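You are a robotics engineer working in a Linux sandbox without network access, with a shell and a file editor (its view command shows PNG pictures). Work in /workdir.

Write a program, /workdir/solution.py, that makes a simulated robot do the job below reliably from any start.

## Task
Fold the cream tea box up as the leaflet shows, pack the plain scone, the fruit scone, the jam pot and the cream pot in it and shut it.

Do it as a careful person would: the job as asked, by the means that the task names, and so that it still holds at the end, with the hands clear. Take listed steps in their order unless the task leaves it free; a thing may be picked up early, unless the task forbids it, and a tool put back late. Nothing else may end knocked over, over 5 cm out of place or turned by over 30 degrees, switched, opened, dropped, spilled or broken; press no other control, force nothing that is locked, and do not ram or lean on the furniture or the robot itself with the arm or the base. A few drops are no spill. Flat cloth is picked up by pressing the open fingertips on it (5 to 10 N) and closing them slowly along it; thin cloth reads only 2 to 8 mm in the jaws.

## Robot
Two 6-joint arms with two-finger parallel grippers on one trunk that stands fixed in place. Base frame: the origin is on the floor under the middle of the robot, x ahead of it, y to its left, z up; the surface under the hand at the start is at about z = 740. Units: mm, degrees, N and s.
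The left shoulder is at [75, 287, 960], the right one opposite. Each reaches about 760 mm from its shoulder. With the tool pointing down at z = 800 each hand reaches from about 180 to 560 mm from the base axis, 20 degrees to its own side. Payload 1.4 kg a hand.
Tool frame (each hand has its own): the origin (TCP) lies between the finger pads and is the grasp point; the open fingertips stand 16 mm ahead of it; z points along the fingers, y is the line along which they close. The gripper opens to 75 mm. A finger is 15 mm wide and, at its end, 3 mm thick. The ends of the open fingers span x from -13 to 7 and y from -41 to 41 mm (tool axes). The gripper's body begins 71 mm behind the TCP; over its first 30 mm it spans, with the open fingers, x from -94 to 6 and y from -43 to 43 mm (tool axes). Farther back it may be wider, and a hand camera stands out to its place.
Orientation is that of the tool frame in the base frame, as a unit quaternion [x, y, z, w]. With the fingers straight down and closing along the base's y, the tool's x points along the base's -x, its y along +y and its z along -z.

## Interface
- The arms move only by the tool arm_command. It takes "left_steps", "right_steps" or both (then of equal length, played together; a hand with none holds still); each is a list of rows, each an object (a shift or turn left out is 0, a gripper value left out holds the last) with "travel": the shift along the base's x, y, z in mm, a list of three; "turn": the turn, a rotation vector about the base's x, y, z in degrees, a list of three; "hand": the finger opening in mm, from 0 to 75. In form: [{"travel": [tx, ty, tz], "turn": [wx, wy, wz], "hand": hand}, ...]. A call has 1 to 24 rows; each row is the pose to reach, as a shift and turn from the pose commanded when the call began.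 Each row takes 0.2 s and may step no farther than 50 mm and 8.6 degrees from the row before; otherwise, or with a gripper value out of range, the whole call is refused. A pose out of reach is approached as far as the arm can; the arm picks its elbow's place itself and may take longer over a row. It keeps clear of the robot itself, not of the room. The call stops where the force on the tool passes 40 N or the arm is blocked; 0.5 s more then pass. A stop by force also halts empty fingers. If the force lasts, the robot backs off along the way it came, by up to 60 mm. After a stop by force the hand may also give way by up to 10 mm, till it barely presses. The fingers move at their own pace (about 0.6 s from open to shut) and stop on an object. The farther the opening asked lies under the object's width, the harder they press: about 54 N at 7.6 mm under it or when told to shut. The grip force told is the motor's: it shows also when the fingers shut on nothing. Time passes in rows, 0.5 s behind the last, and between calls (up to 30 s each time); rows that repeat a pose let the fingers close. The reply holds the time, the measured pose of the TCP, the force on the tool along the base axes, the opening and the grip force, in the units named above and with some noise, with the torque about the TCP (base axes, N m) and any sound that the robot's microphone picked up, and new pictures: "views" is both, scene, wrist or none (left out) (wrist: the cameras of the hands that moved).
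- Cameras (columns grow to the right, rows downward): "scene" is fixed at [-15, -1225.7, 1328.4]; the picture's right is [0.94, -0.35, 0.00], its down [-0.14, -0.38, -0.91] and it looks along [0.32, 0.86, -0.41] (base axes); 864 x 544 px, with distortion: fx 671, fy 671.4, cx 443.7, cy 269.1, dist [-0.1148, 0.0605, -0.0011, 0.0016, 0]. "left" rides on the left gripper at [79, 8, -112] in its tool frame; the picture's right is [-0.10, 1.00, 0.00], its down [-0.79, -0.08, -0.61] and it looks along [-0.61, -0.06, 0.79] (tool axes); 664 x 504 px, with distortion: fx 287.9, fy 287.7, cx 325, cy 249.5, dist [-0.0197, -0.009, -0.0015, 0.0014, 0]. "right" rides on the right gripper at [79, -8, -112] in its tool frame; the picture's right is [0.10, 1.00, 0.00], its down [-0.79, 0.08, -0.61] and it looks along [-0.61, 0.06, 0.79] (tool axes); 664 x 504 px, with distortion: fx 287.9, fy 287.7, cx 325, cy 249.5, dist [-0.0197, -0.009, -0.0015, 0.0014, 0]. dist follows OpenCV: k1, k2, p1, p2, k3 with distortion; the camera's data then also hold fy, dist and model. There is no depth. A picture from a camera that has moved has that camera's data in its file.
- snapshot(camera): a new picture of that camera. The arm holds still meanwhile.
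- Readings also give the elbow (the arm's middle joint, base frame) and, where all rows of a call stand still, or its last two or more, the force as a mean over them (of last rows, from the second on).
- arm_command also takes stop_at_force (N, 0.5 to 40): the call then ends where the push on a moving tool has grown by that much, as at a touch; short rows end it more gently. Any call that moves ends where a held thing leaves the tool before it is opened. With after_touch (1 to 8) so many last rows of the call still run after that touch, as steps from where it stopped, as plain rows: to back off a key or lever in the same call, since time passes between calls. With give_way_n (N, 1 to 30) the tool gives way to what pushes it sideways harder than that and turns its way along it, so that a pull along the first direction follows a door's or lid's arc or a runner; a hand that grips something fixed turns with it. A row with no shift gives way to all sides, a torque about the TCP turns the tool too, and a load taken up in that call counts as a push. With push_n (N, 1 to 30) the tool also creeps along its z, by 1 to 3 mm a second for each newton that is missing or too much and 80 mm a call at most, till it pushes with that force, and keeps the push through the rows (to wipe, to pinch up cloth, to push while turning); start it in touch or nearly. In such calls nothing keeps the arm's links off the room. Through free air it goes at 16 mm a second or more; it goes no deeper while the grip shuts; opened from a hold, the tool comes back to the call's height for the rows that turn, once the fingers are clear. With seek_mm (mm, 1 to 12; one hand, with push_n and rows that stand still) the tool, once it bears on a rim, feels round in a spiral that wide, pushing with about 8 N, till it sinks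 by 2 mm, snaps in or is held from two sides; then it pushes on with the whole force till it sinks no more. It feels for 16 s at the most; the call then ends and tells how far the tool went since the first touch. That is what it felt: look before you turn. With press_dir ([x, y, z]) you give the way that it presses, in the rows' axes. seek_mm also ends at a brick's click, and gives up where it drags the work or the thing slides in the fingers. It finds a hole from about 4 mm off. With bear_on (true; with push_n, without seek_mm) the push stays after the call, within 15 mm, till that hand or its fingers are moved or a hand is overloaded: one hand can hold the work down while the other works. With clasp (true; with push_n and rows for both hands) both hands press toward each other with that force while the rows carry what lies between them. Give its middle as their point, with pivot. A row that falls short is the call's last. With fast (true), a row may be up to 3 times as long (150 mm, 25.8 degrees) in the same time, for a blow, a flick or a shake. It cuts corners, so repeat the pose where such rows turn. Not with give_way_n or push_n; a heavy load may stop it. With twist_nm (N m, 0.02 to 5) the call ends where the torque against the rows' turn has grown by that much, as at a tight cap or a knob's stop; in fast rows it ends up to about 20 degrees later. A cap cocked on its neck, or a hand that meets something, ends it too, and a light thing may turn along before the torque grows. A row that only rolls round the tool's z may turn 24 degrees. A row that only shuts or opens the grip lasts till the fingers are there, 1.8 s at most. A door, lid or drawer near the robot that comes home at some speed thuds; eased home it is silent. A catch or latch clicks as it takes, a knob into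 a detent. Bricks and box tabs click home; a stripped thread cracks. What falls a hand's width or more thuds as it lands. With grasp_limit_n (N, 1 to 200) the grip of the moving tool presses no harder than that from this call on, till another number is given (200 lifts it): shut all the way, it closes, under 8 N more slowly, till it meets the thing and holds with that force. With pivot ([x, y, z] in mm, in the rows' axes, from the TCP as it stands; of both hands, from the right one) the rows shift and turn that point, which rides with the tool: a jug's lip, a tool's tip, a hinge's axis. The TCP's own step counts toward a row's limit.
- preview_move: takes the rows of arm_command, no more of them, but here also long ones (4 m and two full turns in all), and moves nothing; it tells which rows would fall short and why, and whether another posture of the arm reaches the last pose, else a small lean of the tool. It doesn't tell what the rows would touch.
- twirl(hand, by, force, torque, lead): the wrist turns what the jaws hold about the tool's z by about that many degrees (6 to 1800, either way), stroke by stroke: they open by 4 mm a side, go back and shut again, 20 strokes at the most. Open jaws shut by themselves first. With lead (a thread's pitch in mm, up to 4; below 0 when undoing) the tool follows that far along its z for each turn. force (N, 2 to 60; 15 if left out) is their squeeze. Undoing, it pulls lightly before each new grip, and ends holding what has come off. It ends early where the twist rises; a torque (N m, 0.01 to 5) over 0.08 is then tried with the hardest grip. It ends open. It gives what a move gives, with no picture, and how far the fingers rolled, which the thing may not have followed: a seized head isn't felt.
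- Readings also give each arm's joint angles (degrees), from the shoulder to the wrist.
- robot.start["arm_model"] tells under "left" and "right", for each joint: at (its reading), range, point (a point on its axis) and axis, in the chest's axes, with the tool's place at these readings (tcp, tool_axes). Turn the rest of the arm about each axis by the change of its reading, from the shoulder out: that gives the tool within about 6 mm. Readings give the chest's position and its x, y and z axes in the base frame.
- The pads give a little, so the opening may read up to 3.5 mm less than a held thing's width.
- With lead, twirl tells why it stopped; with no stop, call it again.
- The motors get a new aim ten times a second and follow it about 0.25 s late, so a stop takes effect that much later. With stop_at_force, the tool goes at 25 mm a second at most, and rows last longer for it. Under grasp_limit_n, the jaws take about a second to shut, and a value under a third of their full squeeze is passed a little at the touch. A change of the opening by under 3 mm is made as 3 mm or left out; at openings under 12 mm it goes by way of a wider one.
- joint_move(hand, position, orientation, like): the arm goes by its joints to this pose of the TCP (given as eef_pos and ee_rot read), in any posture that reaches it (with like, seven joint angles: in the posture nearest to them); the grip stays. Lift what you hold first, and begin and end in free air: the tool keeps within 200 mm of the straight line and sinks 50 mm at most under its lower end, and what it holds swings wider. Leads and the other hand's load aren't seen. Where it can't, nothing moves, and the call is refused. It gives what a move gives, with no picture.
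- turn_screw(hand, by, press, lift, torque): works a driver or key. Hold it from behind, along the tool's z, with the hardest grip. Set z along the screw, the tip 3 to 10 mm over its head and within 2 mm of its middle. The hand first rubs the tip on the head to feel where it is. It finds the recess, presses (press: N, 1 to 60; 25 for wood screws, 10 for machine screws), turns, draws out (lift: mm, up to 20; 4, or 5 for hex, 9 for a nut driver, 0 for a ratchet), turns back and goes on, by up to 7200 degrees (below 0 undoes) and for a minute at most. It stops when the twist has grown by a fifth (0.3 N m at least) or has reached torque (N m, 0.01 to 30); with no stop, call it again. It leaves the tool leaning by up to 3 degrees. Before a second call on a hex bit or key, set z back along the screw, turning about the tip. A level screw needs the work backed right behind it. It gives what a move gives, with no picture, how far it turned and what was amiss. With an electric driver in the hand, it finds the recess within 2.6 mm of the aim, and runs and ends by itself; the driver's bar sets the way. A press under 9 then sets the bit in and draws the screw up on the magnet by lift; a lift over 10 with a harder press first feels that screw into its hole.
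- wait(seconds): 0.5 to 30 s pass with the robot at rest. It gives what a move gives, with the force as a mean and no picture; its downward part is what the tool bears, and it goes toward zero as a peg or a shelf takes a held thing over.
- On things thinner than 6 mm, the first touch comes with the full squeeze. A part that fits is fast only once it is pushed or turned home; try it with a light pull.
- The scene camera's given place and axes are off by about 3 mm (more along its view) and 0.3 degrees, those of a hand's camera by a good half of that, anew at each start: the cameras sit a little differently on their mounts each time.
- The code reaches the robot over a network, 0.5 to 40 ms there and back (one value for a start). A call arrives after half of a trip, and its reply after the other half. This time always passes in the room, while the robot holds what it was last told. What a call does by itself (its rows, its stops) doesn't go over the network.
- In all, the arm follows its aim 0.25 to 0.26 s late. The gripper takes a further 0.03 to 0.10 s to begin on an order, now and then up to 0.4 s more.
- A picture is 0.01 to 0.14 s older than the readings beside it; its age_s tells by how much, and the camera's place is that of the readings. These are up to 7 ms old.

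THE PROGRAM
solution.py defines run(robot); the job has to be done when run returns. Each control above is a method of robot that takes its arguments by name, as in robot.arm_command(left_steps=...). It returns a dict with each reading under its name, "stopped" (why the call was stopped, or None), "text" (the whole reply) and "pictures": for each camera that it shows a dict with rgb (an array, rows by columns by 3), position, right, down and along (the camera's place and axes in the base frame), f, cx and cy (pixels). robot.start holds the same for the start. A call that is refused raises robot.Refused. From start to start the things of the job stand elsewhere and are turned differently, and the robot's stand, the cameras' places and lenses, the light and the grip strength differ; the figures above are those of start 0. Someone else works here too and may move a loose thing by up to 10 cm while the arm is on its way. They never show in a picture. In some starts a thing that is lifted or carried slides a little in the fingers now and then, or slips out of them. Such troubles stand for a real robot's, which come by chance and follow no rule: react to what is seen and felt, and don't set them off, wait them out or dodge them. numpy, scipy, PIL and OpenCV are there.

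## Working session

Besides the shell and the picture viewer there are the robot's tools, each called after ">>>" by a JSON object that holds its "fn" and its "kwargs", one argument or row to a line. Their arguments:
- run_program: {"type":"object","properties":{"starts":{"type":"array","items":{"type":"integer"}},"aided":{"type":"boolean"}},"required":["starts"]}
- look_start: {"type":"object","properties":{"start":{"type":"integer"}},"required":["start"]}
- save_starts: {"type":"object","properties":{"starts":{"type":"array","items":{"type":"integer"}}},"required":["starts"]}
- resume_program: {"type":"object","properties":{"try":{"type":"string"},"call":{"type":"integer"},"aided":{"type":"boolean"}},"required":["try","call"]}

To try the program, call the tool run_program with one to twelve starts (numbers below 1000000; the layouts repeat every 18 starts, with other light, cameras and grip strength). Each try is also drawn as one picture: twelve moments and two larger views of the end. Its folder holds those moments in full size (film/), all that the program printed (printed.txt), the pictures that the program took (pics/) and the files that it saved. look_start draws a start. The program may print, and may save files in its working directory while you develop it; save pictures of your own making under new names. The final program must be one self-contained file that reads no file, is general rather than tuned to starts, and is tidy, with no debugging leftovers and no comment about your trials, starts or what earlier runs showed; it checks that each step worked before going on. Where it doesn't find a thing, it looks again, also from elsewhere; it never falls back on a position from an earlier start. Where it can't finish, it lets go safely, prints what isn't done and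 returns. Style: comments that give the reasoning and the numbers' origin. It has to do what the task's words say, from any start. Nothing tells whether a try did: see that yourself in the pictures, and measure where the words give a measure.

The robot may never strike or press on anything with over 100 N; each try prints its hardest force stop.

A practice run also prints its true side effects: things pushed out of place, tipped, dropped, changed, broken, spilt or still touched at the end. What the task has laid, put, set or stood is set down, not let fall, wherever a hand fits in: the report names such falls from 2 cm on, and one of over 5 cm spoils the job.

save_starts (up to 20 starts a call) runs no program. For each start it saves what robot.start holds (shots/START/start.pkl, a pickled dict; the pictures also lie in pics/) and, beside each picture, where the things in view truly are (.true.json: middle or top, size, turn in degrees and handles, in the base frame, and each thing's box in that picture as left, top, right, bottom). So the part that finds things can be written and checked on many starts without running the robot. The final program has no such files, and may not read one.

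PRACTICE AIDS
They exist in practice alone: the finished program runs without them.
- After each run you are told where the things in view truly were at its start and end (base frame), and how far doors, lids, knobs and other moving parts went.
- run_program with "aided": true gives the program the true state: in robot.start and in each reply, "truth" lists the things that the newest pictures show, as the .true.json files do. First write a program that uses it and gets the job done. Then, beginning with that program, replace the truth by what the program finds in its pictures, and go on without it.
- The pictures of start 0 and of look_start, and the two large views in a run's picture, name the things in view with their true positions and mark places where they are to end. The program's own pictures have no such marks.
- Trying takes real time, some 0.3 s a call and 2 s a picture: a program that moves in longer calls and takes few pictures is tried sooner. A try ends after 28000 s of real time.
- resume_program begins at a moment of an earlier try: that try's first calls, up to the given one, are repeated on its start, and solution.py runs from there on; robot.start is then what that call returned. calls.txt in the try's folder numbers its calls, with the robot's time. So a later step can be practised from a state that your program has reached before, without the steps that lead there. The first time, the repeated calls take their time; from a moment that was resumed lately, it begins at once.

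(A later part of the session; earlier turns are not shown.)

```bash
cd /workdir; cat src/a_core.py
```

```text
import collections
import contextlib
import itertools
import math
import re

import cv2
import numpy as np
from scipy.optimize import least_squares
from scipy.spatial.transform import Rotation

TABLE = 740.0                       # height of the table top
CARD = 2.7                          # thickness of the card
X, Y, Z = np.eye(3)
DOWN = np.diag([-1.0, 1.0, -1.0])   # fingers straight down, closing along y
TIP = np.array([0.0, 0.0, 16.0])    # the fingertips in the tool frame
HANDS = ('left', 'right')
SIGN = {'left': 1, 'right': -1}     # the side of the base's y that a hand lives on
OTHER = {'left': 'right', 'right': 'left'}


class Trouble(Exception):
    """A step did not work."""


def vec(*v):
    return np.array(v, float)


def unit(v):
    return v / np.linalg.norm(v)


def cos_sin(degrees):
    return math.cos(math.radians(degrees)), math.sin(math.radians(degrees))


def turn(axis, degrees):
    """Rotation matrix about a unit axis."""
    (c, s), (x, y, z) = cos_sin(degrees), axis
    k = np.array([[0, -z, y], [z, 0, -x], [-y, x, 0]])
    return np.eye(3) + s * k + (1 - c) * k @ k


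def from_rotvec(degrees):
    return Rotation.from_rotvec(degrees, degrees=True).as_matrix()


def to_rotvec(R):
    return Rotation.from_matrix(R).as_rotvec(degrees=True)


def orthonormal(M):
    u, _, v = np.linalg.svd(M)
    return u @ v


class Pose:
    """Place p and axes R of a tool or a frame; for a tool also the opening w (None: keep it)."""

    def __init__(self, p, R, w=None):
        self.p, self.R, self.w = np.array(p, float), R, w

    def at(self, point):
        return self.p + np.asarray(point, float) @ self.R.T

    def local(self, point):
        return (np.asarray(point, float) - self.p) @ self.R

    def shifted(self, by):
        return Pose(self.p + by, self.R, self.w)

    def opened(self, w):
        return Pose(self.p, self.R, w)

    def tool(self, place, R, point=TIP, w=None):
        """The tool pose that puts a point of the tool at a place; place and R are given in this frame."""
        R = self.R @ R
        return Pose(self.at(place) - R @ point, R, w)

    @property
    def yaw(self):
        return math.degrees(math.atan2(self.R[1, 0], self.R[0, 0]))


# ---------------------------------------------------------------- arms

class Arm:
    """One arm: its chain, its latest readings and how far these lie from the truth."""

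    JOINTS = [0, 1, 3, 4, 5, 6]     # the third of the seven readings belongs to no joint
    # Give of the joints in degrees per N m, from the lag under load: servo plus the flex that no reading shows.
    FLEX = vec(0.05, 0.05, 0.17, 1.1, 0.5, 0.5)
    GIVE = np.degrees(1 / vec(200, 350, 250, 15, 15, 9)) + FLEX
    # The faults that part the readings from the truth: joint offsets (6, degrees), sag under the arm's own weight
    # (4, degrees per N m), shifts of the shoulder and of the tool (3 + 3, mm), and the camera's shift and turn on
    # its mount (3 mm + 3 degrees). Each has a usual value and a spread.
    USUAL = np.r_[np.zeros(6), FLEX[1:5], np.zeros(12)]
    SPREAD = np.r_[1, 1, 1.5, 1.5, 1.5, 4, 0.05, 0.1, 0.4, 0.4, [5] * 3, [1.5] * 3, [2] * 3, [0.2] * 3]

    def __init__(self, start, hand):
        model, chest = start['arm_model'][hand], vec(*start['chest position'])
        self.hand = hand
        self.home = np.array(model['at'], float)[self.JOINTS]
        self.range = np.array(model['range'], float)[self.JOINTS]
        self.points = np.array(model['point'], float)[self.JOINTS] + chest
        self.axes = np.array([unit(a) for a in np.array(model['axis'], float)[self.JOINTS]])
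        self.tool = Pose(chest + model['tcp'], orthonormal(np.array(model['tool_axes'], float).T))
        self.fault = self.USUAL
        self.read(start)
        self.command = self.reading

    def read(self, reply):
        h = self.hand
        self.reading = Pose(reply[h + '_eef_pos'], Rotation.from_quat(reply[h + '_ee_rot']).as_matrix())
        self.q = np.array(reply[h + '_joint angles'], float)[self.JOINTS]
        self.force = np.array(reply[h + '_contact_force'], float)
        self.width = reply[h + '_width']

    def chain(self, q):
        """The tool's pose and each joint's point and axis at the joint angles q."""
        R, t, points, axes = np.eye(3), np.zeros(3), [], []
        for point, axis, angle in zip(self.points, self.axes, q - self.home):
            points.append(R @ point + t)
            axes.append(R @ axis)
            r = turn(axis, angle)
            t, R = t + R @ (point - r @ point), R @ r
        return Pose(R @ self.tool.p + t, R @ self.tool.R), np.array(points), np.array(axes)

    def solve(self, pose, q=None):
        """Joint angles for a pose, and the degrees left to the nearest joint end (below 0: out of reach)."""
        q = self.home if q is None else q
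        for _ in range(40):
            now, points, axes = self.chain(q)
            miss = np.r_[pose.p - now.p, 200 * np.radians(to_rotvec(pose.R @ now.R.T))]
            if np.abs(miss).max() < 0.1:
                return q, min((q - self.range[:, 0]).min(), (self.range[:, 1] - q).min())
            J = np.r_[np.cross(axes, now.p - points).T, 200 * axes.T]
            step = np.degrees(np.linalg.solve(J.T @ J + 25 * np.eye(6), J.T @ miss))
            q = q + step * min(1, 20 / np.abs(step).max())
        return q, -np.linalg.norm(miss)

    def effects(self, q):
        """6 x 16 matrix: how the first 16 faults shift (mm) and turn (degrees) the tool at the angles q."""
        pose, points, axes = self.chain(q)
        # Rough masses (kg) and centres of the links give the weight's torque on each joint.
        links = [(1, 1.2, (points[1] + points[2]) / 2), (2, 1.0, (points[2] + points[3]) / 2),
                 (3, 0.4, points[3]), (4, 0.4, points[4]), (5, 0.7, pose.at((-44, 0, -90)))]
        torque = [sum(m * np.cross(c - points[j], -9.81e-3 * Z) @ axes[j] for k, m, c in links if k >= j)
                  for j in range(1, 5)]
        J = np.r_[np.radians(np.cross(axes, pose.p - points)).T, axes.T]
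        return np.c_[J, J[:, 1:5] * torque, np.eye(6, 3), np.eye(6, 3) @ pose.R]

    def camera_effects(self, camera):
        """How all the faults shift and turn the hand's camera, which is now read to be at that place."""
        effects = self.effects(self.q)
        effects[:3] += np.radians(np.cross(effects[3:].T, camera - self.reading.p)).T
        return np.c_[effects, np.kron(np.eye(2), self.reading.R)]

    def corrected(self, pose, q, way=1):
        """The true pose for a read one (way 1), or the reading for a true one (way -1)."""
        e = way * self.effects(q) @ self.fault[:16]
        return Pose(pose.p + e[:3], from_rotvec(e[3:]) @ pose.R, pose.w)

    @property
    def pose(self):
        return self.corrected(self.reading, self.q)

    @property
    def aim(self):
        return self.corrected(self.command, self.q).opened(None)

    def as_read(self, pose):
        q = self.solve(pose, self.q)[0]
        pose = self.corrected(pose, q, -1)
        # The arm is straight at an elbow reading of 14. Should it sag through that, it cannot be led back.
        if self.solve(pose, q)[0][2] < 25:
            raise Trouble(f'the {self.hand} arm does not reach so far')
        return pose

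    def pushing(self, pose, force, point=TIP):
        """The pose to command so that the soft arm stands at `pose` while `point` pushes with `force`."""
        q = self.solve(pose, self.q)[0]
        now, points, axes = self.chain(q)
        bent = self.chain(q + self.GIVE * (np.cross(axes, now.at(point) - points) @ force) / 1000)[0]
        return Pose(pose.p + bent.p - now.p, bent.R @ now.R.T @ pose.R, pose.w)


class Body:
    """Moves both arms through true poses."""

    SAFE = TABLE + 68               # fingertips at this height clear the open tray and all the food

    def __init__(self, robot):
        self.robot = robot
        self.arms = {h: Arm(robot.start, h) for h in HANDS}
        self.clicks = 0

    def note(self, reply):
        for arm in self.arms.values():
            arm.read(reply)
        self.clicks += ' '.join(re.findall(r'heard:.*', reply['text'])).count('click')
        return reply

    def rows(self, hand, poses):
        now = self.arms[hand].command
        return [dict(travel=(p.p - now.p).tolist(), turn=to_rotvec(p.R @ now.R.T).tolist(),
                     **({} if p.w is None else {'hand': float(p.w)})) for p in poses]

    def paths(self, goals):
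        """Goals (a pose or a list for each hand) as lists of equal length, in terms of the readings."""
        goals = {h: g if isinstance(g, list) else [g] for h, g in goals.items()}
        n = max(map(len, goals.values()))
        paths = {h: [self.arms[h].as_read(p) for p in g] for h, g in goals.items()}
        return {h: p + p[-1:] * (n - len(p)) for h, p in paths.items()}

    def move(self, goals, step=12, twist=4, rest=0, carrying=False):
        """Straight lines through the goals at `step` mm and `twist` degrees a row, then `rest` rows still."""
        poses = {h: p + p[-1:] * rest for h, p in self.cut(self.paths(goals), step, twist).items()}
        while any(poses.values()):
            part = {h: p[:24] for h, p in poses.items()}
            reply = self.note(self.robot.arm_command(**{h + '_steps': self.rows(h, p) for h, p in part.items()}))
            stopped, short = reply['stopped'], [h for h in part if h + ' hand out of reach' in reply['text']]
            aims = {h: part[h][-1] if h in part else arm.command for h, arm in self.arms.items()}
            for h, arm in self.arms.items():
                # A call that was cut short leaves the command where the hand has got to, a stop that of both hands.
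                arm.command = arm.reading if stopped or h in short else aims[h]
            if stopped and 'left the tool' in stopped and not carrying:
                # Card that touched both fingers for a moment counts as a held thing; the move goes on.
                row = int(re.search(r'stopped in row (\d+)', reply['text']).group(1))
                left = len(next(iter(poses.values()))) - row + 1
                poses = self.cut({h: poses[h][-left:] if h in poses else [aims[h].opened(None)] * left for h in HANDS},
                                 step, twist)
            elif stopped or short:
                raise Trouble(stopped or f'the {short[0]} hand could not get there')
            else:
                poses = {h: p[24:] for h, p in poses.items()}

    def cut(self, paths, step, twist):
        """The paths, from the present commands on, cut into rows."""
        last = {h: self.arms[h].command for h in paths}
        poses = {h: [] for h in paths}
        for goal in (dict(zip(paths, g)) for g in zip(*paths.values())):
            spin = {h: to_rotvec(goal[h].R @ last[h].R.T) for h in goal}
            n = math.ceil(max(max(np.linalg.norm(goal[h].p - last[h].p) / step, np.linalg.norm(spin[h]) / twist, 0.1)
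                              for h in goal) - 1e-6)
            for h in goal:
                poses[h] += [Pose(last[h].p + (goal[h].p - last[h].p) * i / n,
                                  from_rotvec(spin[h] * i / n) @ last[h].R, goal[h].w) for i in range(1, n + 1)]
            last = goal
        return poses

    def possible(self, goals):
        try:
            paths = self.paths(goals)
        except Trouble:
            return False
        reply = self.robot.preview_move(**{h + '_steps': self.rows(h, p) for h, p in paths.items()})
        return 'fall short' not in reply['text']

    def routes(self, goals, heights):
        """Ways from here to the goals: up, across and down; first straight, then with the hands ever more apart."""
        for apart in (None, 0, 60, 130):
            way = {}
            for h, goal in goals.items():
                now, goal = self.arms[h].aim, goal[0] if isinstance(goal, list) else goal
                a, b = (p.shifted(Z * max(0, heights.get(h, self.SAFE) - p.at(TIP)[2])) for p in (now, goal))
                # The wrist cannot roll through half a turn from DOWN, so a wide roll goes by way of the middle.
                rolls = [Pose(p.p, p.R @ DOWN).yaw for p in (a, b)]
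                half = (turn(Z, sum(rolls) / 2) @ DOWN if abs(rolls[0] - rolls[1]) > 100 else
                        from_rotvec(to_rotvec(b.R @ a.R.T) / 2) @ a.R)
                across = [Pose((a.p + b.p) / 2, half, goal.w)]
                if apart is not None:
                    # Between x = 300 and 390 a hand is clear of the trunk and well within reach.
                    across = [p.shifted(vec(np.clip(p.p[0], 300, 390) - p.p[0], SIGN[h] * apart, 0))
                              for p in [a] + across + [b]]
                way[h] = [a] + across + [b, goal]
            yield way

    def route(self, goals, heights):
        """A way that the arms can go, or None. Where a goal is a list, the way to its first pose, if all are in reach."""
        later = {h: g[1:] if isinstance(g, list) else [] for h, g in goals.items()}
        return next((way for way in self.routes(goals, heights) if self.possible({h: way[h] + later[h] for h in way})), None)

    def travel(self, goals, **heights):
        """Go through free air to the goals, with each hand's fingertips at least at its height."""
        way = self.route(goals, heights)
        if not way:
            raise Trouble('no way for the arms')
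        self.move(way, step=45, twist=8.3, rest=1)
        self.settle(goals)

    def settle(self, hands):
        """In free air a hand rests within 4 mm of its command; if not, the command was lost track of."""
        lost = {h: arm.aim for h, arm in self.arms.items()
                if h in hands and np.linalg.norm(arm.command.p - arm.reading.p) > 6}
        if lost:
            self.wait(0.5)
            lost = {h: p for h, p in lost.items() if np.linalg.norm(self.arms[h].pose.p - p.p) > 5}
            for h in lost:
                self.arms[h].command = self.arms[h].reading
            if lost:
                self.move(lost)

    def grip(self, hand, width, limit=200):
        self.note(self.robot.arm_command(**{hand + '_steps': [{'hand': width}] * 2}, grasp_limit_n=limit))
        return self.arms[hand].width

    def wait(self, seconds):
        self.note(self.robot.wait(seconds=seconds))
```

```bash
cd /workdir; cat src/b_sight.py
```

```text
# ---------------------------------------------------------------- the card

def mirrored(half):
    return [half[0]] + [(-x, y) for x, y in half] + half[:0:-1]


# Each panel's parent and its outline as the blank lies flat, the crease to the parent first. The box frame lies on
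# the table under the middle of the base, with y toward the front wall. "Far" is its +x side, away from the robot.
PANELS = {'base': (None, mirrored([(84, -89), (84, 89)])),
          'front wall': ('base', mirrored([(85.2, 89), (85.2, 132)])),
          'wall top': ('front wall', mirrored([(81.5, 132), (81.5, 138.7)])),
          'inner wall': ('wall top', mirrored([(81.5, 138.7), (78, 178.4)])),
          'back wall': ('base', mirrored([(84, -89), (84, -132.2)])),
          'lid': ('back wall', mirrored([(79.5, -132.2), (79.5, -300.2)])),
          'flap': ('lid', mirrored([(75, -300.2), (63, -334.3)]))}
SIDES = {1: 'far', -1: 'near'}
for s, side in SIDES.items():
    for name, parent, outline in (
            (' side', side + ' side', [(84, 85.6), (84, -85.6), (127, -85.6), (127, 85.6)]),
            (' front ear', side + ' side', [(125, 85.6), (86.4, 85.6), (86.4, 139.8), (116, 139.8), (125, 122)]),
            (' back ear', side + ' side', [(125, -85.6), (86.4, -85.6), (86.4, -135.6), (116, -135.6), (125, -118)]),
            (' wing', 'lid', [(79.5, -295), (79.5, -136.3), (92, -143.5), (104, -158), (113, -177), (113, -282.5)]),
            (' tab', 'inner wall', [(29, 178.4), (63, 178.4), (63, 181.2), (29, 181.2)])):
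        PANELS[side + name] = ('base' if name == ' side' else parent, [(s * x, y) for x, y in outline])


class Card:
    """The blank as slabs on hinges. Their faces are white, and their cut edges as brown as the table."""

    def __init__(self):
        self.names = list(PANELS)
        self.parents = [parent and self.names.index(parent) for parent, _ in PANELS.values()]
        outlines = [np.c_[outline, np.full(len(outline), CARD / 2)] for _, outline in PANELS.values()]
        self.hinges = np.array([(o[0] + o[1]) / 2 for o in outlines])
        self.axes = np.array([unit(o[1] - o[0]) * np.sign(np.cross(o[1] - o[0], o[2] - o[0])[2]) for o in outlines])
        self.carries = np.eye(len(outlines), dtype=bool)      # [panel, crease]: the crease swings the panel
        planes, marks = [], []
        for i, outline in enumerate(outlines):
            if i:
                self.carries[i] |= self.carries[self.parents[i]]
            creases = [j for j, name in enumerate(self.names) if j == i or self.parents[j] == i and 'tab' not in name]
            faces = [(*Z, CARD, True), (*-Z, 0, True)]
            for a, b in zip(outline, np.roll(outline, -1, 0)):
                along, length = unit(b - a), np.linalg.norm(b - a)
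                out = np.cross(along, Z) * np.sign(np.cross(along, Z) @ (a - outline.mean(0)))
                folded = any(abs(self.axes[j] @ out) + abs((self.hinges[j] - a) @ out) < 0.1 for j in creases)
                faces.append((*out, out @ a, folded))
                marks += [(*(a + along * d + Z * z), *along, i)
                          for d in np.arange(length % 6 / 2 + 3, length - 2, 6) for z in (-CARD / 2, CARD / 2)]
            planes.append(faces + faces[:1] * (8 - len(faces)))
        self.planes, self.marks = np.array(planes, float), np.array(marks)

    def unmoved(self, creases):
        """Which panels none of these creases swings."""
        return ~self.carries[:, [self.names.index(name) for name in creases]].any(1)

    def reach(self, crease):
        """How far from a crease the card that it swings extends."""
        i = self.names.index(crease)
        marks = self.marks[~self.unmoved([crease])[self.marks[:, 6].astype(int)], :3]
        return np.linalg.norm(np.cross(marks - self.hinges[i], self.axes[i]), axis=1).max()

    def points(self, frames, column=0):
        """The marks along all edges where they now are; with column 3, the edges' directions there."""
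        panel = self.marks[:, 6].astype(int)
        turned = np.einsum('nij,nj->ni', frames[0][panel], self.marks[:, column:column + 3])
        return turned if column else turned + frames[1][panel]

    def frames(self, box, angles):
        """For each panel the turn and shift that take it from flat to where it is."""
        R, t = [box.R], [box.p]
        for name, parent, hinge, axis in list(zip(self.names, self.parents, self.hinges, self.axes))[1:]:
            R.append(R[parent] @ turn(axis, angles[name]))
            t.append(t[parent] + (R[parent] - R[-1]) @ hinge)
        return np.array(R), np.array(t)

    def cast(self, frames, origin, rays):
        """How far along each ray it meets the card (inf: never), and whether the card is white there."""
        normals = np.einsum('pij,pfj->pfi', frames[0], self.planes[..., :3])
        room = self.planes[..., 3] + np.einsum('pfi,pi->pf', normals, frames[1] - origin)
        rate = (normals.reshape(-1, 3) @ rays.T + 1e-9).astype(np.float32).reshape(*room.shape, -1)
        reach = room[..., None].astype(np.float32) / rate
        entry = np.where(rate < 0, reach, 0)
        near = entry.max(1)
        near[near >= np.where(rate > 0, reach, np.inf).min(1)] = np.inf
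        panel, each = near.argmin(0), np.arange(len(rays))
        depth = near[panel, each]
        return depth, np.isfinite(depth) & (self.planes[panel, entry[panel, :, each].argmax(1), 4] > 0)

    def edges(self, frames, view, anywhere=False):
        """Points where the view should show white card end: place, panel, pixel and the way out of the white."""
        panel = self.marks[:, 6].astype(int)
        place, along = self.points(frames), self.points(frames, 3)
        pixel = view.project(place)
        out = (view.project(place + along) - pixel) @ [[0, 1], [-1, 0]]
        out /= np.linalg.norm(out, axis=1)[:, None] + 1e-9
        depth = view.camera.local(place)[:, 2]
        k = np.flatnonzero((np.isfinite(view.sample(view.white, pixel)) | anywhere) & (depth > 30))

        def beside(pixels):
            return self.cast(frames, view.camera.p, view.rays(pixel[k] + pixels * out[k]))

        (near, white), (far, also) = beside(0.3), beside(-0.3)
        out[k[white]] *= -1
        k = k[(white != also) & (np.minimum(near, far) > depth[k] - 4)]
        # Blur swallows a strip of white or of brown that is much under two pixels wide.
        k = k[beside(-2)[1] & ~beside(1.3)[1]]
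        return place[k], panel[k], pixel[k], out[k]


# ---------------------------------------------------------------- pictures

# The food in the order of packing: the hand on its side, its top's radius and height, and its place in the box.
Food = collections.namedtuple('Food', 'hand radius height spot')
FOOD = {'plain scone': Food('left', 23, 26, (33, 33)), 'fruit scone': Food('left', 23, 26, (-33, 33)),
        'jam pot': Food('right', 20, 30, (33, -33)), 'cream pot': Food('right', 24, 28, (-33, -33))}


def ramp(values, zero, one):
    return np.nan_to_num((values - zero) / (one - zero)).clip(0, 1)


class View:
    """A picture without its distortion. `slope` tells how the robot's faults shift and turn its camera."""

    def __init__(self, picture, slope):
        self.focal, self.middle = vec(picture['f'], picture['fy']), vec(picture['cx'], picture['cy'])
        lens = np.r_[np.c_[np.diag(self.focal), self.middle], [Z]]
        self.rgb = cv2.undistort(np.asarray(picture['rgb'], np.float32), lens, vec(*picture['dist']))
        self.given = Pose(picture['position'], orthonormal(np.c_[picture['right'], picture['down'], picture['along']]))
        self.camera, self.slope = self.given, slope
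        self.own = np.zeros(6)      # what is left over for this picture alone, chiefly play in the joints
        # Light and shade change the brightness tenfold but leave blue over red alone: about 0.47 on the wood,
        # 1.7 times that on the card and 3 times that on the trays.
        red, green, blue = np.moveaxis(cv2.GaussianBlur(self.rgb, (0, 0), 0.7) + 1, 2, 0)
        wooden = (blue < 0.62 * red) & (red > 90)
        wood, grain = ([np.median((c / red)[wooden]) for c in (blue, green)] if wooden.sum() > 5000 else (0.47, 0.74))
        self.tint, self.hue = blue / red / wood, green / red / grain
        # The grippers are as grey as the card but far darker; thin dark lines are the card's own cut edges.
        dark = (red < np.where(self.tint > 1.2, 0.36, 0.27) * np.percentile(red, 90)).astype(np.uint8)
        self.dark = cv2.dilate(cv2.morphologyEx(dark, cv2.MORPH_OPEN, np.ones((7, 7))), np.ones((5, 5))) > 0
        self.white = np.where(self.dark | (self.tint > 2.3), np.nan, blue - 1.3 * wood * red).astype(np.float32)

    def aim(self, faults):
        twist = self.slope @ faults + self.own
        self.camera = Pose(self.given.p + twist[:3], from_rotvec(twist[3:]) @ self.given.R)

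    def project(self, places):
        seen = self.camera.local(places)
        return seen[..., :2] / np.maximum(seen[..., 2:], 1) * self.focal + self.middle

    def rays(self, pixels):
        flat = (pixels - self.middle) / self.focal
        return np.concatenate([flat, np.ones_like(flat[..., :1])], -1) @ self.camera.R.T

    def ground(self, pixels, height):
        rays = self.rays(pixels)
        return self.camera.p + rays * (height - self.camera.p[2]) / rays[..., 2:]

    @staticmethod
    def sample(image, pixels):
        """The image at the pixels; nan outside it."""
        if not pixels.size:
            return np.zeros(pixels.shape[:-1])
        grid = pixels.reshape(len(pixels), -1, 2).astype(np.float32)
        values = cv2.remap(image, grid, None, cv2.INTER_LINEAR, borderValue=(np.nan,) * 3)
        return values.reshape(pixels.shape[:-1] + image.shape[2:])

    def steps(self, pixels, out, radius):
        """Where within the radius the white ends, along `out`, and how clearly: 0 to 1, or nan if that is hidden."""
        offsets = np.arange(-radius - 2, radius + 2.1, 0.5)
        line = self.sample(self.white, pixels[:, None] + offsets[:, None] * out[:, None])
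        inner, outer = line[:, :-6], line[:, 6:]
        clear = np.nan_to_num((inner > 0) * (inner - outer) / (np.abs(inner) + np.abs(outer) + 8))
        drop = np.nan_to_num(line[:, 1:-5] - line[:, 5:-1])
        best, each = (drop * clear.clip(0))[:, 1:-1].argmax(1) + 1, np.arange(len(line))
        a, b, c = (drop[each, best + k] for k in (-1, 0, 1))
        offset = offsets[3 + best] + np.clip(0.25 * (c - a) / np.maximum(2 * b - a - c, 1e-3), -0.5, 0.5)
        return offset, np.where(np.isnan(inner + outer)[:, len(offsets) // 2 - 3], np.nan, clear[each, best])

    def rates(self, places, out):
        """Pixels along `out` for each mm that a place moves, and for each mm and degree that the camera does."""
        seen = self.camera.local(places)
        across = out * self.focal / seen[:, 2:]
        rate = np.c_[across, -(across * seen[:, :2]).sum(1) / seen[:, 2]] @ self.camera.R.T
        return rate, -np.c_[rate, np.radians(np.cross(places - self.camera.p, rate))]

    def food(self, name, top, taken=()):
        """Where that item's top, at that height, shows best, and how well from 0 to 1. `taken` places don't count."""
        grid = np.stack(np.meshgrid(np.arange(170, 770, 1.5), np.arange(-720, 720, 1.5), top, indexing='ij'), -1)[:, :, 0]
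        pixels, radius = self.project(grid), FOOD[name].radius
        hue, tint, red = (self.sample(image, pixels) for image in (self.hue, self.tint, self.rgb[..., 0].copy()))

        def share(image, inner, outer, toward=(0, 0)):
            x, y = np.ogrid[-33:34:1.5, -33:34:1.5]
            r = np.hypot(x, y)
            ring = ramp(r, inner - 1.5, inner) * ramp(r, outer + 1.5, outer) * (x * toward[0] + y * toward[1] >= r * any(toward) / 2)
            return cv2.filter2D(image.astype(np.float32), -1, ring / ring.sum())

        # Against the wood, hue and tint are 0.82 and 0.66 on a crust, 0.55 and 0.75 on the jam's rim, 1.1 and 0.8 on
        # the cream's rim, and 1.25 and 1.6 on the pots' labels.
        if 'scone' in name:
            crust = ramp(hue, 0.94, 0.86) * ramp(hue, 0.6, 0.7) * ramp(tint, 1.1, 0.9)
            score = share(crust, 0, radius - 1) - share(crust, radius + 2, radius + 6)
            # Currants are specks under 0.8 times as bright as the crust around them.
            red = np.nan_to_num(red)
            currants = ramp(share(red < 0.8 * cv2.blur(red, (7, 7)), 0, radius - 5), 0.004, 0.02)
            score *= 0.8 + 0.2 * (currants if 'fruit' in name else 1 - currants)
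        else:
            rim = ramp(hue, 0.95, 0.7) if 'jam' in name else ramp(hue, 0.88, 0.98)
            label = ramp(tint, 1.05, 1.35)
            # A corner of the card on the wood has both colours too, but not all the way round.
            score = np.prod([(share(rim * (1 - label), radius - 4, radius - 1.5, way) +
                              share(label * (tint < 2.3), radius - 9, radius - 7, way) - 1).clip(0)
                             for way in ((1, 0), (0, 1), (-1, 0), (0, -1))], 0) ** 0.25
            if 'jam' in name:
                # From afar the rim blurs away, but nothing else on the table is red.
                score = np.maximum(score, 0.56 * np.tanh(6 * share(ramp(hue, 0.76, 0.66), 0, radius + 2)))
        for place in taken:
            score[np.linalg.norm(grid[..., :2] - place[:2], axis=2) < 30] = 0
        best = grid[np.unravel_index(score.argmax(), score.shape)]
        weight = (score - 0.85 * score.max()).clip(1e-9) * (np.linalg.norm(grid - best, axis=2) < 10)
        return np.tensordot(weight, grid, 2) / weight.sum(), score.max()

    def fingertip(self, guess):
        """The pixel of the fingertip that points up the picture near the guess, or None."""
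        grid = guess + np.stack(np.meshgrid(np.arange(-16, 16, 0.25), np.arange(-12, 22, 0.25)), -1)
        red = self.sample(self.rgb, grid)[..., 0]
        finger, behind = np.percentile(red, 12), np.median(red[:40])
        count, labels = cv2.connectedComponents((red < (finger + behind) / 2).astype(np.uint8))
        rows, columns = np.nonzero(labels == np.bincount(labels[-1], minlength=count + 1)[1:].argmax() + 1)
        if behind < 2.2 * finger or not len(rows) or rows.min() == 0:
            return None
        # The tip is 3 mm, some 6 pixels, wide: its top 3 pixels cover about 18.
        top = rows < rows.min() + 12
        return grid[0, 0] + vec(columns[top].mean(), rows[top].mean()) / 4 if 10 < top.sum() / 16 < 26 else None


class Sight:
    """Keeps the box's pose, its creases' angles and the robot's faults in step with the pictures."""

    SLOTS = {'left': slice(0, 22), 'right': slice(22, 44), 'scene': slice(44, 50)}
    FINGERTIP = vec(4.5, 39.55, 16)    # what a hand's camera sees as the end of an open finger

    def __init__(self, arms):
        self.arms, self.card, self.levers = arms, Card(), {}
        self.box = self.kept = None     # the pose being worked out, and the one that the last look ended with
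        self.angles = dict.fromkeys(self.card.names[1:], 0.0)
        self.locked = {'far tab', 'near tab'}   # creases that cannot move
        self.faults = np.r_[Arm.USUAL, Arm.USUAL, np.zeros(6)]
        # Covariance of the faults and of the box's x, y and yaw.
        self.doubt = np.diag(np.r_[Arm.SPREAD, Arm.SPREAD, [4] * 3, [0.3] * 3, 30, 30, 10] ** 2)
        for hand, arm in arms.items():
            arm.fault = self.faults[self.SLOTS[hand]]

    def view(self, camera, picture):
        view, arm = View(picture, np.zeros((6, len(self.faults)))), self.arms.get(camera)
        if arm:
            # The camera's place is reckoned from the tool's, so that the two cannot drift apart.
            view.given.p = arm.reading.p - view.given.R @ self.levers.setdefault(camera, view.given.local(arm.reading.p))
        view.slope[:, self.SLOTS[camera]] = arm.camera_effects(view.given.p) if arm else np.eye(6)
        view.aim(self.faults)
        return view

    def mount(self, hand, view):
        """Learn from the open fingertips in its picture how a hand's camera sits. Tells whether both showed."""
        arm, mount = self.arms[hand], np.arange(len(self.faults))[self.SLOTS[hand]][-6:]
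        view.camera = view.given
        tips = arm.reading.at([self.FINGERTIP * (1, k, 1) for k in (-1, 1)])
        guesses = view.project(tips)
        found = [view.fingertip(guess) for guess in guesses]
        seen = arm.width > 74 and all(pixel is not None for pixel in found)
        if seen:
            J = np.zeros((4, len(self.doubt)))
            J[:, mount] = view.rates(tips.repeat(2, 0), np.tile(np.eye(2), (2, 1)))[1] @ view.slope[:, mount]
            gain = self.doubt @ J.T @ np.linalg.inv(J @ self.doubt @ J.T + 0.5 ** 2 * np.eye(4))
            self.faults += gain[:-3] @ ((found - guesses).ravel() - J[:, :-3] @ self.faults)
            self.doubt -= gain @ J @ self.doubt
        view.aim(self.faults)
        return seen

    def release(self, box):
        """Forget where the box was; it is now somewhere near this pose."""
        self.box = self.kept = box
        self.doubt[-3:], self.doubt[:, -3:] = 0, 0
        self.doubt[-3:, -3:] = np.diag(vec(30, 30, 10) ** 2)

    def align(self, view, shift, swing):
        """Shift and turn a view's camera, whose place is not yet known well, until it sees the box where it is."""
        box = self.search([view], self.box, shift, swing)[0]
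        view.own += np.r_[self.box.at(box.local(view.camera.p)) - view.camera.p, 0, 0, self.box.yaw - box.yaw]
        view.aim(self.faults)

    def search(self, views, box, shift, swing, leave=()):
        """The pose within `shift` mm and `swing` degrees of the box that best puts card inside its outline and
        table outside, and the share of the outline where that holds."""
        counts = self.card.unmoved(leave)
        for margin, step, twist in ((8, 10, 3), (3, 2.5, 0.75)):
            frames = self.card.frames(box, self.angles)
            grid = np.arange(-shift, shift + 0.1, step)
            shifts = np.stack(np.meshgrid(grid, grid, 0), -1).reshape(-1, 3).astype(np.float32)
            turns = np.arange(-swing, swing + 0.1, twist)
            score, count = np.zeros((len(turns), len(shifts))), 1
            for view in views:
                places, panel, _, out = self.card.edges(frames, view, anywhere=True)
                out = margin * out @ view.camera.R[:, :2].T
                (_, white), (depth, _) = (self.card.cast(frames, view.camera.p, places + k * out - view.camera.p)
                                          for k in (-1, 1))
                pairs = np.stack([places - out, places + out])[:, white & np.isinf(depth) & counts[panel]][:, ::2]
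                colour = np.where(np.isnan(view.white), np.nan, np.log(view.tint.clip(1.05, 1.6)) / 0.42).astype(np.float32)
                for i, angle in enumerate(turns):
                    turned = box.p + (pairs - box.p) @ turn(Z, angle).T
                    inner, outer = (view.sample(colour, view.project(shifts[:, None] + p)) for p in turned)
                    score[i] += np.nansum(inner - outer, 1)
                count += pairs.shape[1]
            i, k = np.unravel_index(score.argmax(), score.shape)
            box, shift, swing = Pose(box.p + shifts[k], turn(Z, turns[i]) @ box.R), step, twist
        return box, score.max() / count

    def scan(self, views, trials):
        """Of the trial angles, adopt those whose edges the views show best."""
        def score(trial):
            frames = self.card.frames(self.box, {**self.angles, **trial})
            total = 0
            for view in views:
                offset, clear = view.steps(*self.card.edges(frames, view)[2:], 2.5)
                total += np.nansum(np.minimum(clear, 0.6) * (1 - (offset / 4) ** 2) - 0.25)
            return total

        self.angles.update(max(trials, key=score))

    def fit(self, views, radii, leave=(), learn=True):
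        """Bring faults, pose and angles into the best agreement with the edges, seeking these ever nearer.
        Panels swung by the creases in `leave` don't count. Gives the share of edges met in each view."""
        names, n = self.card.names, len(self.faults)
        first = n + 2 + len(names)
        # Unknowns: faults, box (x, y, yaw), angles, each view's own twist. A crease that was folded creeps.
        creep = [0.01 if name in self.locked else 0.5 if abs(self.angles[name]) < 3 else 3 for name in names[1:]]
        prior = np.diag(np.r_[np.zeros(n), 0.3, 0.3, 0.1, creep, ([0.8] * 3 + [0.2] * 3) * len(views)] ** 2)
        prior[:n + 3, :n + 3] += self.doubt
        weight, faults = np.linalg.inv(prior), self.faults.copy()
        moved = np.r_[np.zeros(first), np.ravel([view.own for view in views])]
        moved[n:n + 3] = *(self.box.p - self.kept.p)[:2], to_rotvec(self.box.R @ self.kept.R.T)[2]
        counts = self.card.unmoved(leave)
        for radius in radii:
            R, t = frames = self.card.frames(self.box, self.angles)
            axes, hinges = np.einsum('pij,pj->pi', R, self.card.axes), np.einsum('pij,pj->pi', R, self.card.hinges) + t
            axes[0], hinges[0] = Z, self.box.p
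            rows, misses, shares = [], [], []
            for i, view in enumerate(views):
                places, panel, pixels, out = self.card.edges(frames, view)
                offset, clear = view.steps(pixels, out, radius)
                k = (clear > 0.3) & counts[panel]
                shares.append((k & (np.abs(offset) < 1.2)).sum() / ((np.isfinite(clear) & counts[panel]).sum() + 10))
                rate, twist = view.rates(places[k], out[k])
                swing = np.einsum('npi,ni->np', np.cross(axes, places[k, None] - hinges), rate)
                J = np.zeros((k.sum(), len(moved)))
                J[:, :first] = np.c_[twist @ view.slope, rate[:, :2], np.radians(swing) * self.card.carries[panel[k]]]
                J[:, first + 6 * i:first + 6 * i + 6] = twist
                rows.append(J)
                misses.append(offset[k])
            J, miss, step = np.concatenate(rows), np.concatenate(misses), np.zeros(len(moved))
            scale = max(0.6, radius / 4)
            for _ in range(4):
                # Cauchy weights: an edge that belongs to something else pulls hardly at all.
                trust = 1 / (scale ** 2 + (miss - J @ step) ** 2) / 2
                normal = J.T @ (J * trust[:, None]) + weight
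                step = np.linalg.solve(normal, J.T @ (trust * miss) - weight @ moved)
            moved += step
            self.box = Pose(self.box.p + (*step[n:n + 2], 0), turn(Z, step[n + 2]) @ self.box.R)
            for name, change in zip(names[1:], step[n + 3:first]):
                self.angles[name] = max(self.angles[name] + change, -60 if ' ear' in name else -4)
            for view, own in zip(views, moved[first:].reshape(-1, 6)):
                view.own = own.copy()
                view.aim(faults + moved[:n])
        if learn:
            self.faults += moved[:n]
            self.kept, self.doubt = self.box, np.linalg.inv(normal)[:n + 3, :n + 3]
        else:
            for view in views:
                view.own += view.slope @ moved[:n]
        return shares

    def update(self, views, creases=()):
        """Take in new views, with the angles of these creases unknown. Tells whether they showed the box."""
        angles, kept = dict(self.angles), self.kept
        found = self.search(views, kept, 120, 21, creases)[0]
        # The search is good to a few mm, so a box that seems to have moved less than 10 is taken to lie still.
        if np.linalg.norm(found.p - kept.p) > 10 or abs(found.yaw - kept.yaw) > 3 or self.doubt[-1, -1] > 50:
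            self.release(found)
        self.fit(views, (9, 6, 3), creases, learn=False)
        for name in creases:
            low, high = (-60, 130) if ' ear' in name else (-6, 110)
            step = math.degrees(4 / self.card.reach(name))
            if name == 'lid':
                # The back wall bears the greater moment, so the lid's own crease is never folded much farther.
                self.scan(views, [{'back wall': wall, name: angle}
                                  for wall in range(0, 95, 8) for angle in np.arange(low, wall + 12, 1.5 * step)])
            else:
                self.scan(views, [{name: angle} for angle in np.arange(low, high, step)])
        if max(self.fit(views, (4, 3, 2), learn=False)) < 0.5:
            self.angles.update(angles)
            self.release(kept)
            return False
        self.fit(views, (2, 2))
        return True


class Room:
    """The table seen from above: where its near edge runs and how much free space there is at each place."""

    CELL = 3
    XS, YS = np.arange(150, 720, CELL), np.arange(-630, 630, CELL)

    def __init__(self, sight, views):
        grid = np.stack(np.meshgrid(self.XS, self.YS, TABLE, indexing='ij'), -1)[:, :, 0]
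        tints, rises = [], []
        for view in views:
            pixels = view.project(grid)
            tints.append(view.sample(np.where(view.dark, np.nan, view.tint).astype(np.float32), pixels))
            # The floor is wood too, but darker and duller than the table.
            red, _, blue = np.moveaxis(view.sample(view.rgb, pixels), 2, 0)
            glow = np.where(tints[-1] < 1.45, np.log(np.maximum(red - blue, 5)), np.nan)[:, np.abs(self.YS) < 450]
            rises.append(np.mean([np.roll(glow, -i, 0) - np.roll(glow, i, 0) for i in (1, 2, 3)], 0).clip(-0.5, 0.5))
        rises = np.concatenate(rises, 1)[3:np.searchsorted(self.XS, sight.box.p[0])]
        rise = np.nansum(rises, 1) / (np.isfinite(rises).sum(1) + 60)
        # The grain gives steps of up to 0.07, the edge 0.25 or more. An edge out of view is too near to matter.
        self.edge = self.XS[rise.argmax() + 3] if rise.max() > 0.14 else 0
        above = sight.box.p + 5000 * Z
        blank = sight.card.cast(sight.card.frames(sight.box, sight.angles), above, (grid - above).reshape(-1, 3))[0]
        blank = cv2.dilate(np.isfinite(blank).reshape(grid.shape[:2]).astype(np.uint8), np.ones((3, 3)))
        # Whatever most views don't show as wood is in the way, unless it is the blank or lies off the table.
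        taken = (np.ma.median(np.ma.masked_invalid(tints), 0).filled(0) > 1.33) & (blank == 0)
        taken[self.XS < self.edge] = False
        taken = cv2.morphologyEx(taken.astype(np.uint8), cv2.MORPH_OPEN, np.ones((5, 5)))
        inside, outside = (cv2.distanceTransform(mask, cv2.DIST_L2, 5) for mask in (taken, 1 - taken))
        self.free = self.CELL * (outside - inside)

    def clearance(self, places):
        cells = np.rint((places[:, :2] - (self.XS[0], self.YS[0])) / self.CELL).astype(int)
        return self.free[tuple(cells.clip(0, np.array(self.free.shape) - 1).T)].min()
```

```bash
cd /workdir; cat src/c_fold.py | head -270
```

```text
# ---------------------------------------------------------------- folding

def stance(hand, across, tilt=0, lean=0, toe=0):
    """Tool axes in the box frame. The jaws close along `across`. The tool's top goes `lean` degrees toward its
    camera, which sits on the hand's own side or toward the robot, and `tilt` degrees the way of `across`;
    `toe` turns the camera's side away from it."""
    R = DOWN if abs(across[1]) > 0.5 else turn(Z, -90 * SIGN[hand]) @ DOWN
    return (turn(np.cross(Z, across), tilt) @ turn(np.cross(across, R[:, 0]), toe)
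            @ turn(np.cross(Z, R[:, 0]), lean) @ R)


def corner(R, side=None, width=0):
    """The lowest point of the pad on that side, in the tool frame; the tip is 13 mm wide."""
    return vec(np.clip(40 * -R[2, 0], -6, 7), 0 if side is None else np.sign(R[:, 1] @ side) * width / 2, TIP[2])


def on_lid(wall, lid, r, off=0):
    """A spot on the lid's middle line, r from its crease and `off` from its outer face, at these angles."""
    return vec(0, -89, CARD / 2) + turn(-X, wall) @ (-43.2 * Y) + turn(-X, wall + lid) @ vec(0, -r, -CARD / 2 - off)


class Worker(Body):
    """Looks at the box and brings the hands to it. Places, axes and forces are given in the frame of the box."""

    def __init__(self, robot):
        super().__init__(robot)
        self.sight = Sight(self.arms)
        self.angles = self.sight.angles
        self.room = self.lift_off = None

    @property
    def box(self):
        return self.sight.box

    def outline(self):
        return self.sight.card.points(self.sight.card.frames(Pose(np.zeros(3), np.eye(3)), self.angles))

    def facing(self, hand, place, lean, swing=0):
        """Tool axes for reaching straight out from the shoulder to a place, then swung about the vertical."""
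        x, y, _ = place - self.arms[hand].points[0]
        return turn(Z, math.degrees(math.atan2(y, x)) + swing) @ stance(hand, Y, 0, lean)

    def span(self, hand, place):
        """How far out from the arm's upright first axis a place lies."""
        return np.linalg.norm((place - self.arms[hand].points[0])[:2])

    def views(self, cameras=HANDS):
        return [self.sight.view(c, self.robot.snapshot(camera=c)['pictures'][c]) for c in cameras]

    def survey(self):
        """Find the blank, learn the arms' faults from how it looks in three unlike postures, and map the table."""
        sight, views = self.sight, []
        postures = [lambda h: Pose((300, 150 * SIGN[h], TABLE + 245), DOWN, 75),
                    lambda h: Pose((370, 310 * SIGN[h], TABLE + 210), turn(Z, 35 * SIGN[h]) @ DOWN, 75),
                    lambda h: Pose((380, 170 * SIGN[h] - 20, TABLE + 160), stance(h, X, 0, 10), 75)]
        for posture in postures + postures:
            self.travel({h: posture(h) for h in HANDS}, left=TABLE + 170, right=TABLE + 170)
            pair = self.views()
            for hand, view in zip(HANDS, pair):
                sight.mount(hand, view)
            if not views:
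                anywhere = [sight.search([view], Pose((430, 0, TABLE), np.eye(3)), 220, 60) for view in pair]
                sight.release(max(anywhere, key=lambda found: found[1])[0])
            for view in pair:
                sight.align(view, 40, 6)
            if min(sight.fit(pair, (14, 10, 6, 4, 2), learn=False)) > 0.5:
                sight.fit(pair, (2, 2))
                views += pair
            elif views:
                sight.release(sight.search(pair, sight.kept, 120, 21)[0])
            if len(views) == 6:
                break
        if len(views) < 4:
            raise Trouble('the blank is not to be seen')
        # The faults are better known now than when the first of these pictures were taken.
        for view in views:
            view.own[:] = 0
            view.aim(sight.faults)
        sight.fit(views, (6, 4, 2), learn=False)
        self.room = Room(sight, views)

    def look(self, *creases, cameras=HANDS):
        return self.sight.update(self.views(cameras), creases)

    def inspect(self, *creases):
        """After work on the box: look down on it with both hands to see where it lies and how these creases stand."""
        card = self.sight.card
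        x, y, _ = np.mean([card.hinges[card.names.index(name)] for name in creases] or [-50 * Y], 0)
        top = TABLE + max(138, self.outline()[:, 2].max() + 50)
        # From one side a panel's edge looks the same at two angles, so the right hand stands farther the crease's way.
        stagger = {'left': 0, 'right': np.clip(x, -70, 70)}
        for y, z, lean in ((np.clip(y, -100, 10), top, (top - TABLE - 138) / 10), (-60, max(top, TABLE + 240), 8)):
            self.sight.release(self.box)
            goals = {}
            for h in HANDS:
                # For each degree that it leans, a hand stands 7 mm farther back to see the same.
                spot = self.box.at((-38, y, 0)) + (stagger[h], 120 * SIGN[h], z - TABLE)
                back = max(7 * lean, self.span(h, spot) - 420)
                goals[h] = Pose((max(spot[0] - back, 290), *spot[1:]), stance(h, Y, 0, back / 7), 75)
            with contextlib.suppress(Trouble):
                self.travel(goals, **dict.fromkeys(HANDS, top - 55))
                if self.look(*creases):
                    return
        if not self.look(*creases, cameras=HANDS + ('scene',)):
            raise Trouble('the box is not to be seen')

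    def approach(self, goals, **heights):
        """Travel to poses just over the box and look again, for it may have been moved meanwhile."""
        before = self.box
        self.travel(goals, **heights)
        if self.look() and (np.linalg.norm(self.box.p - before.p) > 12 or abs(self.box.yaw - before.yaw) > 4):
            raise Trouble('the box has been moved')

    def place(self, hand, spot, R, point=TIP, width=None, force=None):
        """The command that puts a point of the tool on a spot, where it pushes with a force."""
        pose = self.box.tool(spot, R, point, width)
        return pose if force is None else self.arms[hand].pushing(pose, self.box.R @ force, point)

    def rise(self, *hands, height=Body.SAFE):
        now = {h: self.arms[h].pose for h in hands}
        self.move({h: p.shifted(Z * max(5, height - p.at(TIP)[2])) for h, p in now.items()}, step=20)

    def retreat(self):
        """After trouble: take the force off, let go of the card and draw both hands straight back."""
        for back, opening in ((0, 0), (4, 14), (45, 0)):
            for arm in self.arms.values():
                arm.command = arm.reading
            with contextlib.suppress(Trouble):
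                self.move({h: arm.pose.shifted(-back * arm.pose.R[:, 2]).opened(min(75, arm.width + opening) if opening else None)
                           for h, arm in self.arms.items()}, rest=2)

    def lay(self, held, *fingers):
        """Slide the box, if need be, to where a step has room that presses on the spot `held` and works at `fingers`."""
        outline, edge, middle = self.outline()[::4], self.room.edge, Pose((390, 40, TABLE + 25), DOWN)
        # Reach goes by the readings, which may lie a centimetre or so from where the pictures put the hands.
        bias = np.mean([arm.as_read(middle).p for arm in self.arms.values()], 0) - middle.p

        def strain(box, slack):
            """By about how many mm this pose of the box is amiss. With slack, one that will just do counts as good."""
            spots = box.at([(*spot, 0) for spot in (held, *fingers)])
            (x, y, _), xs = box.p + bias, spots[:, 0] + bias[0]
            lacks = [(2, 15 - self.room.clearance(box.at(outline))), (1, 20 - self.room.clearance(spots)),
                     # The holding finger needs 20 mm of table beyond it for a lever.
                     (1, edge + 23 - spots[0, 0]),
                     # With its tips nearer than 247 a hand meets the trunk, and beyond 530 the arm is at full stretch.
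                     (2, 254 - xs.min()), (2, xs.max() - 523)]
            # The arms have most freedom with the box square to them, 386 ahead and 42 to the left.
            return (sum(weight * max(0, lack - slack) for weight, lack in lacks) + max(0, abs(box.yaw) - 0.7 * slack) +
                    0.3 * max(0, abs(x - 386) - 4 * slack) + 0.3 * max(0, abs(y - 42) - 5 * slack))

        goal = min((Pose((x, y, TABLE), turn(Z, yaw)) for x in range(344, 446, 3) for y in range(-70, 130, 6) for yaw in (0, -4)),
                   key=lambda box: strain(box, 0))
        for _ in range(5):
            if strain(self.box, 7) < strain(goal, 7) + 3:
                return
            if self.angles['far side'] > 70:
                self.haul(goal)
            else:
                self.slide(goal)
            self.sight.release(goal)
            self.inspect()

    def slide(self, goal):
        """Draw the flat blank toward a pose with the shut fingers of both hands pressed on it."""
        # The table rubs all over a pressed panel, so the blank turns best when held by the small panels at its ends.
        flap = self.box.at((0, -308, 0))[0] > max(self.room.edge + 30, 265)
        spots = {'left': vec(0, 133, CARD), 'right': vec(0, -308 if flap else -110, CARD)}
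        paths = {}
        for h, arm in self.arms.items():
            start = self.box.at(spots[h])
            way = goal.at(spots[h]) - start
            # At a lean of 10 the tips stand right under the wrist's axis, and neither dig in nor lift when dragged.
            R = self.facing(h, start + way / 2, np.interp(self.span(h, start), (450, 560), (10, 24)))
            on = Pose(start - R @ corner(R), R, 0)
            # The card slides under half the pressing force, and the fingers creep on it by a quarter of their way.
            drag = 3.5 * way / max(6, np.linalg.norm(way))
            paths[h] = [on, arm.pushing(on, -7 * Z, corner(R)), arm.pushing(on.shifted(1.25 * way), drag - 7 * Z, corner(R))]
        self.approach({h: path[0].shifted(25 * Z) for h, path in paths.items()})
        self.move(paths, step=9, rest=2)
        self.move({h: arm.pose for h, arm in self.arms.items()})
        self.rise(*HANDS)

    def astride(self, hand, side, y, lean=30):
        """The pose, in the frame of the box, in which a hand holds a side wall."""
        R = stance(hand, X, 0, lean)
        return Pose(vec(side * 85.5, y, 17) - R @ corner(R), R)

    def haul(self, goal):
        """Take the box to a pose by a side wall."""
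        hold = self.astride('left', -1 if self.angles['near side'] > 70 else 1, 40)

        def at(box, off=0):
            return box.tool(hold.p - off * hold.R[:, 2], hold.R, np.zeros(3))

        self.approach({'left': at(self.box, 45).opened(44)})
        self.move({'left': at(self.box)}, rest=1)
        self.grip('left', 0, 30)
        self.move({'left': at(goal).shifted(Z)}, rest=2)
        self.grip('left', 44)
        self.move({'left': at(goal, 40)}, step=20)
        self.rise('left')


class Folder(Worker):
    """The moves that fold the card. A crease yields at about 195 N mm and springs back to 0.6 of its widest angle."""

    def over(self, hand, spot, lean=31):
        """The pose from which the shut fingers come down to hold a spot of flat card."""
        R = stance(hand, X, 0, lean)
        return self.place(hand, vec(*spot, CARD)[:3] + 27 * Z, R, corner(R), 0)

    def hold(self, hand, spot, lean=31, force=28):
        """Press the card down, with the force set by the reading, well short of the arm's stop at 40 N."""
        R = stance(hand, X, 0, lean)
        spot, point, asked = vec(*spot, CARD)[:3], corner(R), force - 12
        on = self.place(hand, spot, R, point)
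        self.move({hand: [on, self.place(hand, spot, R, point, force=-asked * Z)]}, rest=1)
        asked += force - self.arms[hand].force[2]
        self.move({hand: self.place(hand, spot, R, point, force=-asked * Z)})
        self.lift_off = {hand: [on, on.shifted(12 * Z)]}

    def let_go(self, **options):
        self.move(self.lift_off, **options)
        self.rise(*HANDS)

    def touch(self, hand, pose, force=7):
        """Lower a hand to a pose on the table; gives the height to add for that force. Past the table's edge: -5."""
        arm = self.arms[hand]
        self.move({hand: pose.shifted(9 * Z)}, rest=2)
        free = arm.force[2]
        for z in np.arange(0, -9, -2.5):
            self.move({hand: pose.shifted(z * Z)}, step=5, rest=2)
            if arm.force[2] - free > 4:
                return z + (arm.force[2] - free - force) / 1.6
        return -5

    def peel(self):
        """Start the far side's crease. Nothing can get under flat card, and a pad that bears on an edge lifts only
        2 or 3 N before it slips. So the far side is held down and the near edge lifted: a lever of 211 mm."""
        self.lay((96, 40), (-132, -35))
        # The arms keep clear of each other while the two spots lie about the robot's middle.
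        y = np.clip(0.7 * (26 - self.box.p[1]), -45, 5)
        hand, held, edge, length, width, push = 'right', (98, y + 55), vec(-127, y - 20, 0), 211, 45, 5.5

        def at(angle, tilt, force=push, z=5, off=0):
            R, (c, s) = stance(hand, -X, tilt, 25, 22), cos_sin(angle)
            along, normal = Z * s - X * c, Z * c + X * s
            return self.place(hand, edge + X * length + along * (length + off) + Z * (floor + z), R,
                              corner(R, -X, width), width, normal * min(1.3, angle / 8, force) - along * force)

        floor = 0
        self.approach({'left': self.over('left', held), hand: at(0, 9, 0, 30, 6)})
        self.hold('left', held)
        floor = self.touch(hand, at(0, 9, 0, 0, 6))
        # The first pass, with the edge on the very tip, holds to about 33 degrees. It leaves the edge a little
        # in the air, so that the second gets further under it.
        for end, tilt in ((27, 9), (44, 13)):
            self.move({hand: [at(0, tilt, 0, 15, 7), at(0, tilt, 0, 0, 6)]})
            self.move({hand: [at(0, tilt, push * k, 0) for k in (0, 0.5, 1)]}, rest=1)
            # The tip sticks to the table short of the edge until it is nearly unloaded, so the start is slow.
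            self.move({hand: at(0, tilt, z=12)}, step=1.5)
            self.move({hand: [at(a, tilt) for a in np.linspace(5, end, 6)]}, step=9)
            self.wait(3)
            self.move({hand: [at(0.7 * end, tilt), at(0.45 * end, tilt, push / 2), at(0.25 * end, tilt, 0, off=18)]},
                      step=18)
        self.let_go(step=4)

    def sweep(self, hand, held, hinge, out, length, start, end, press=0, lean=33, width=60, away=31, inset=12):
```

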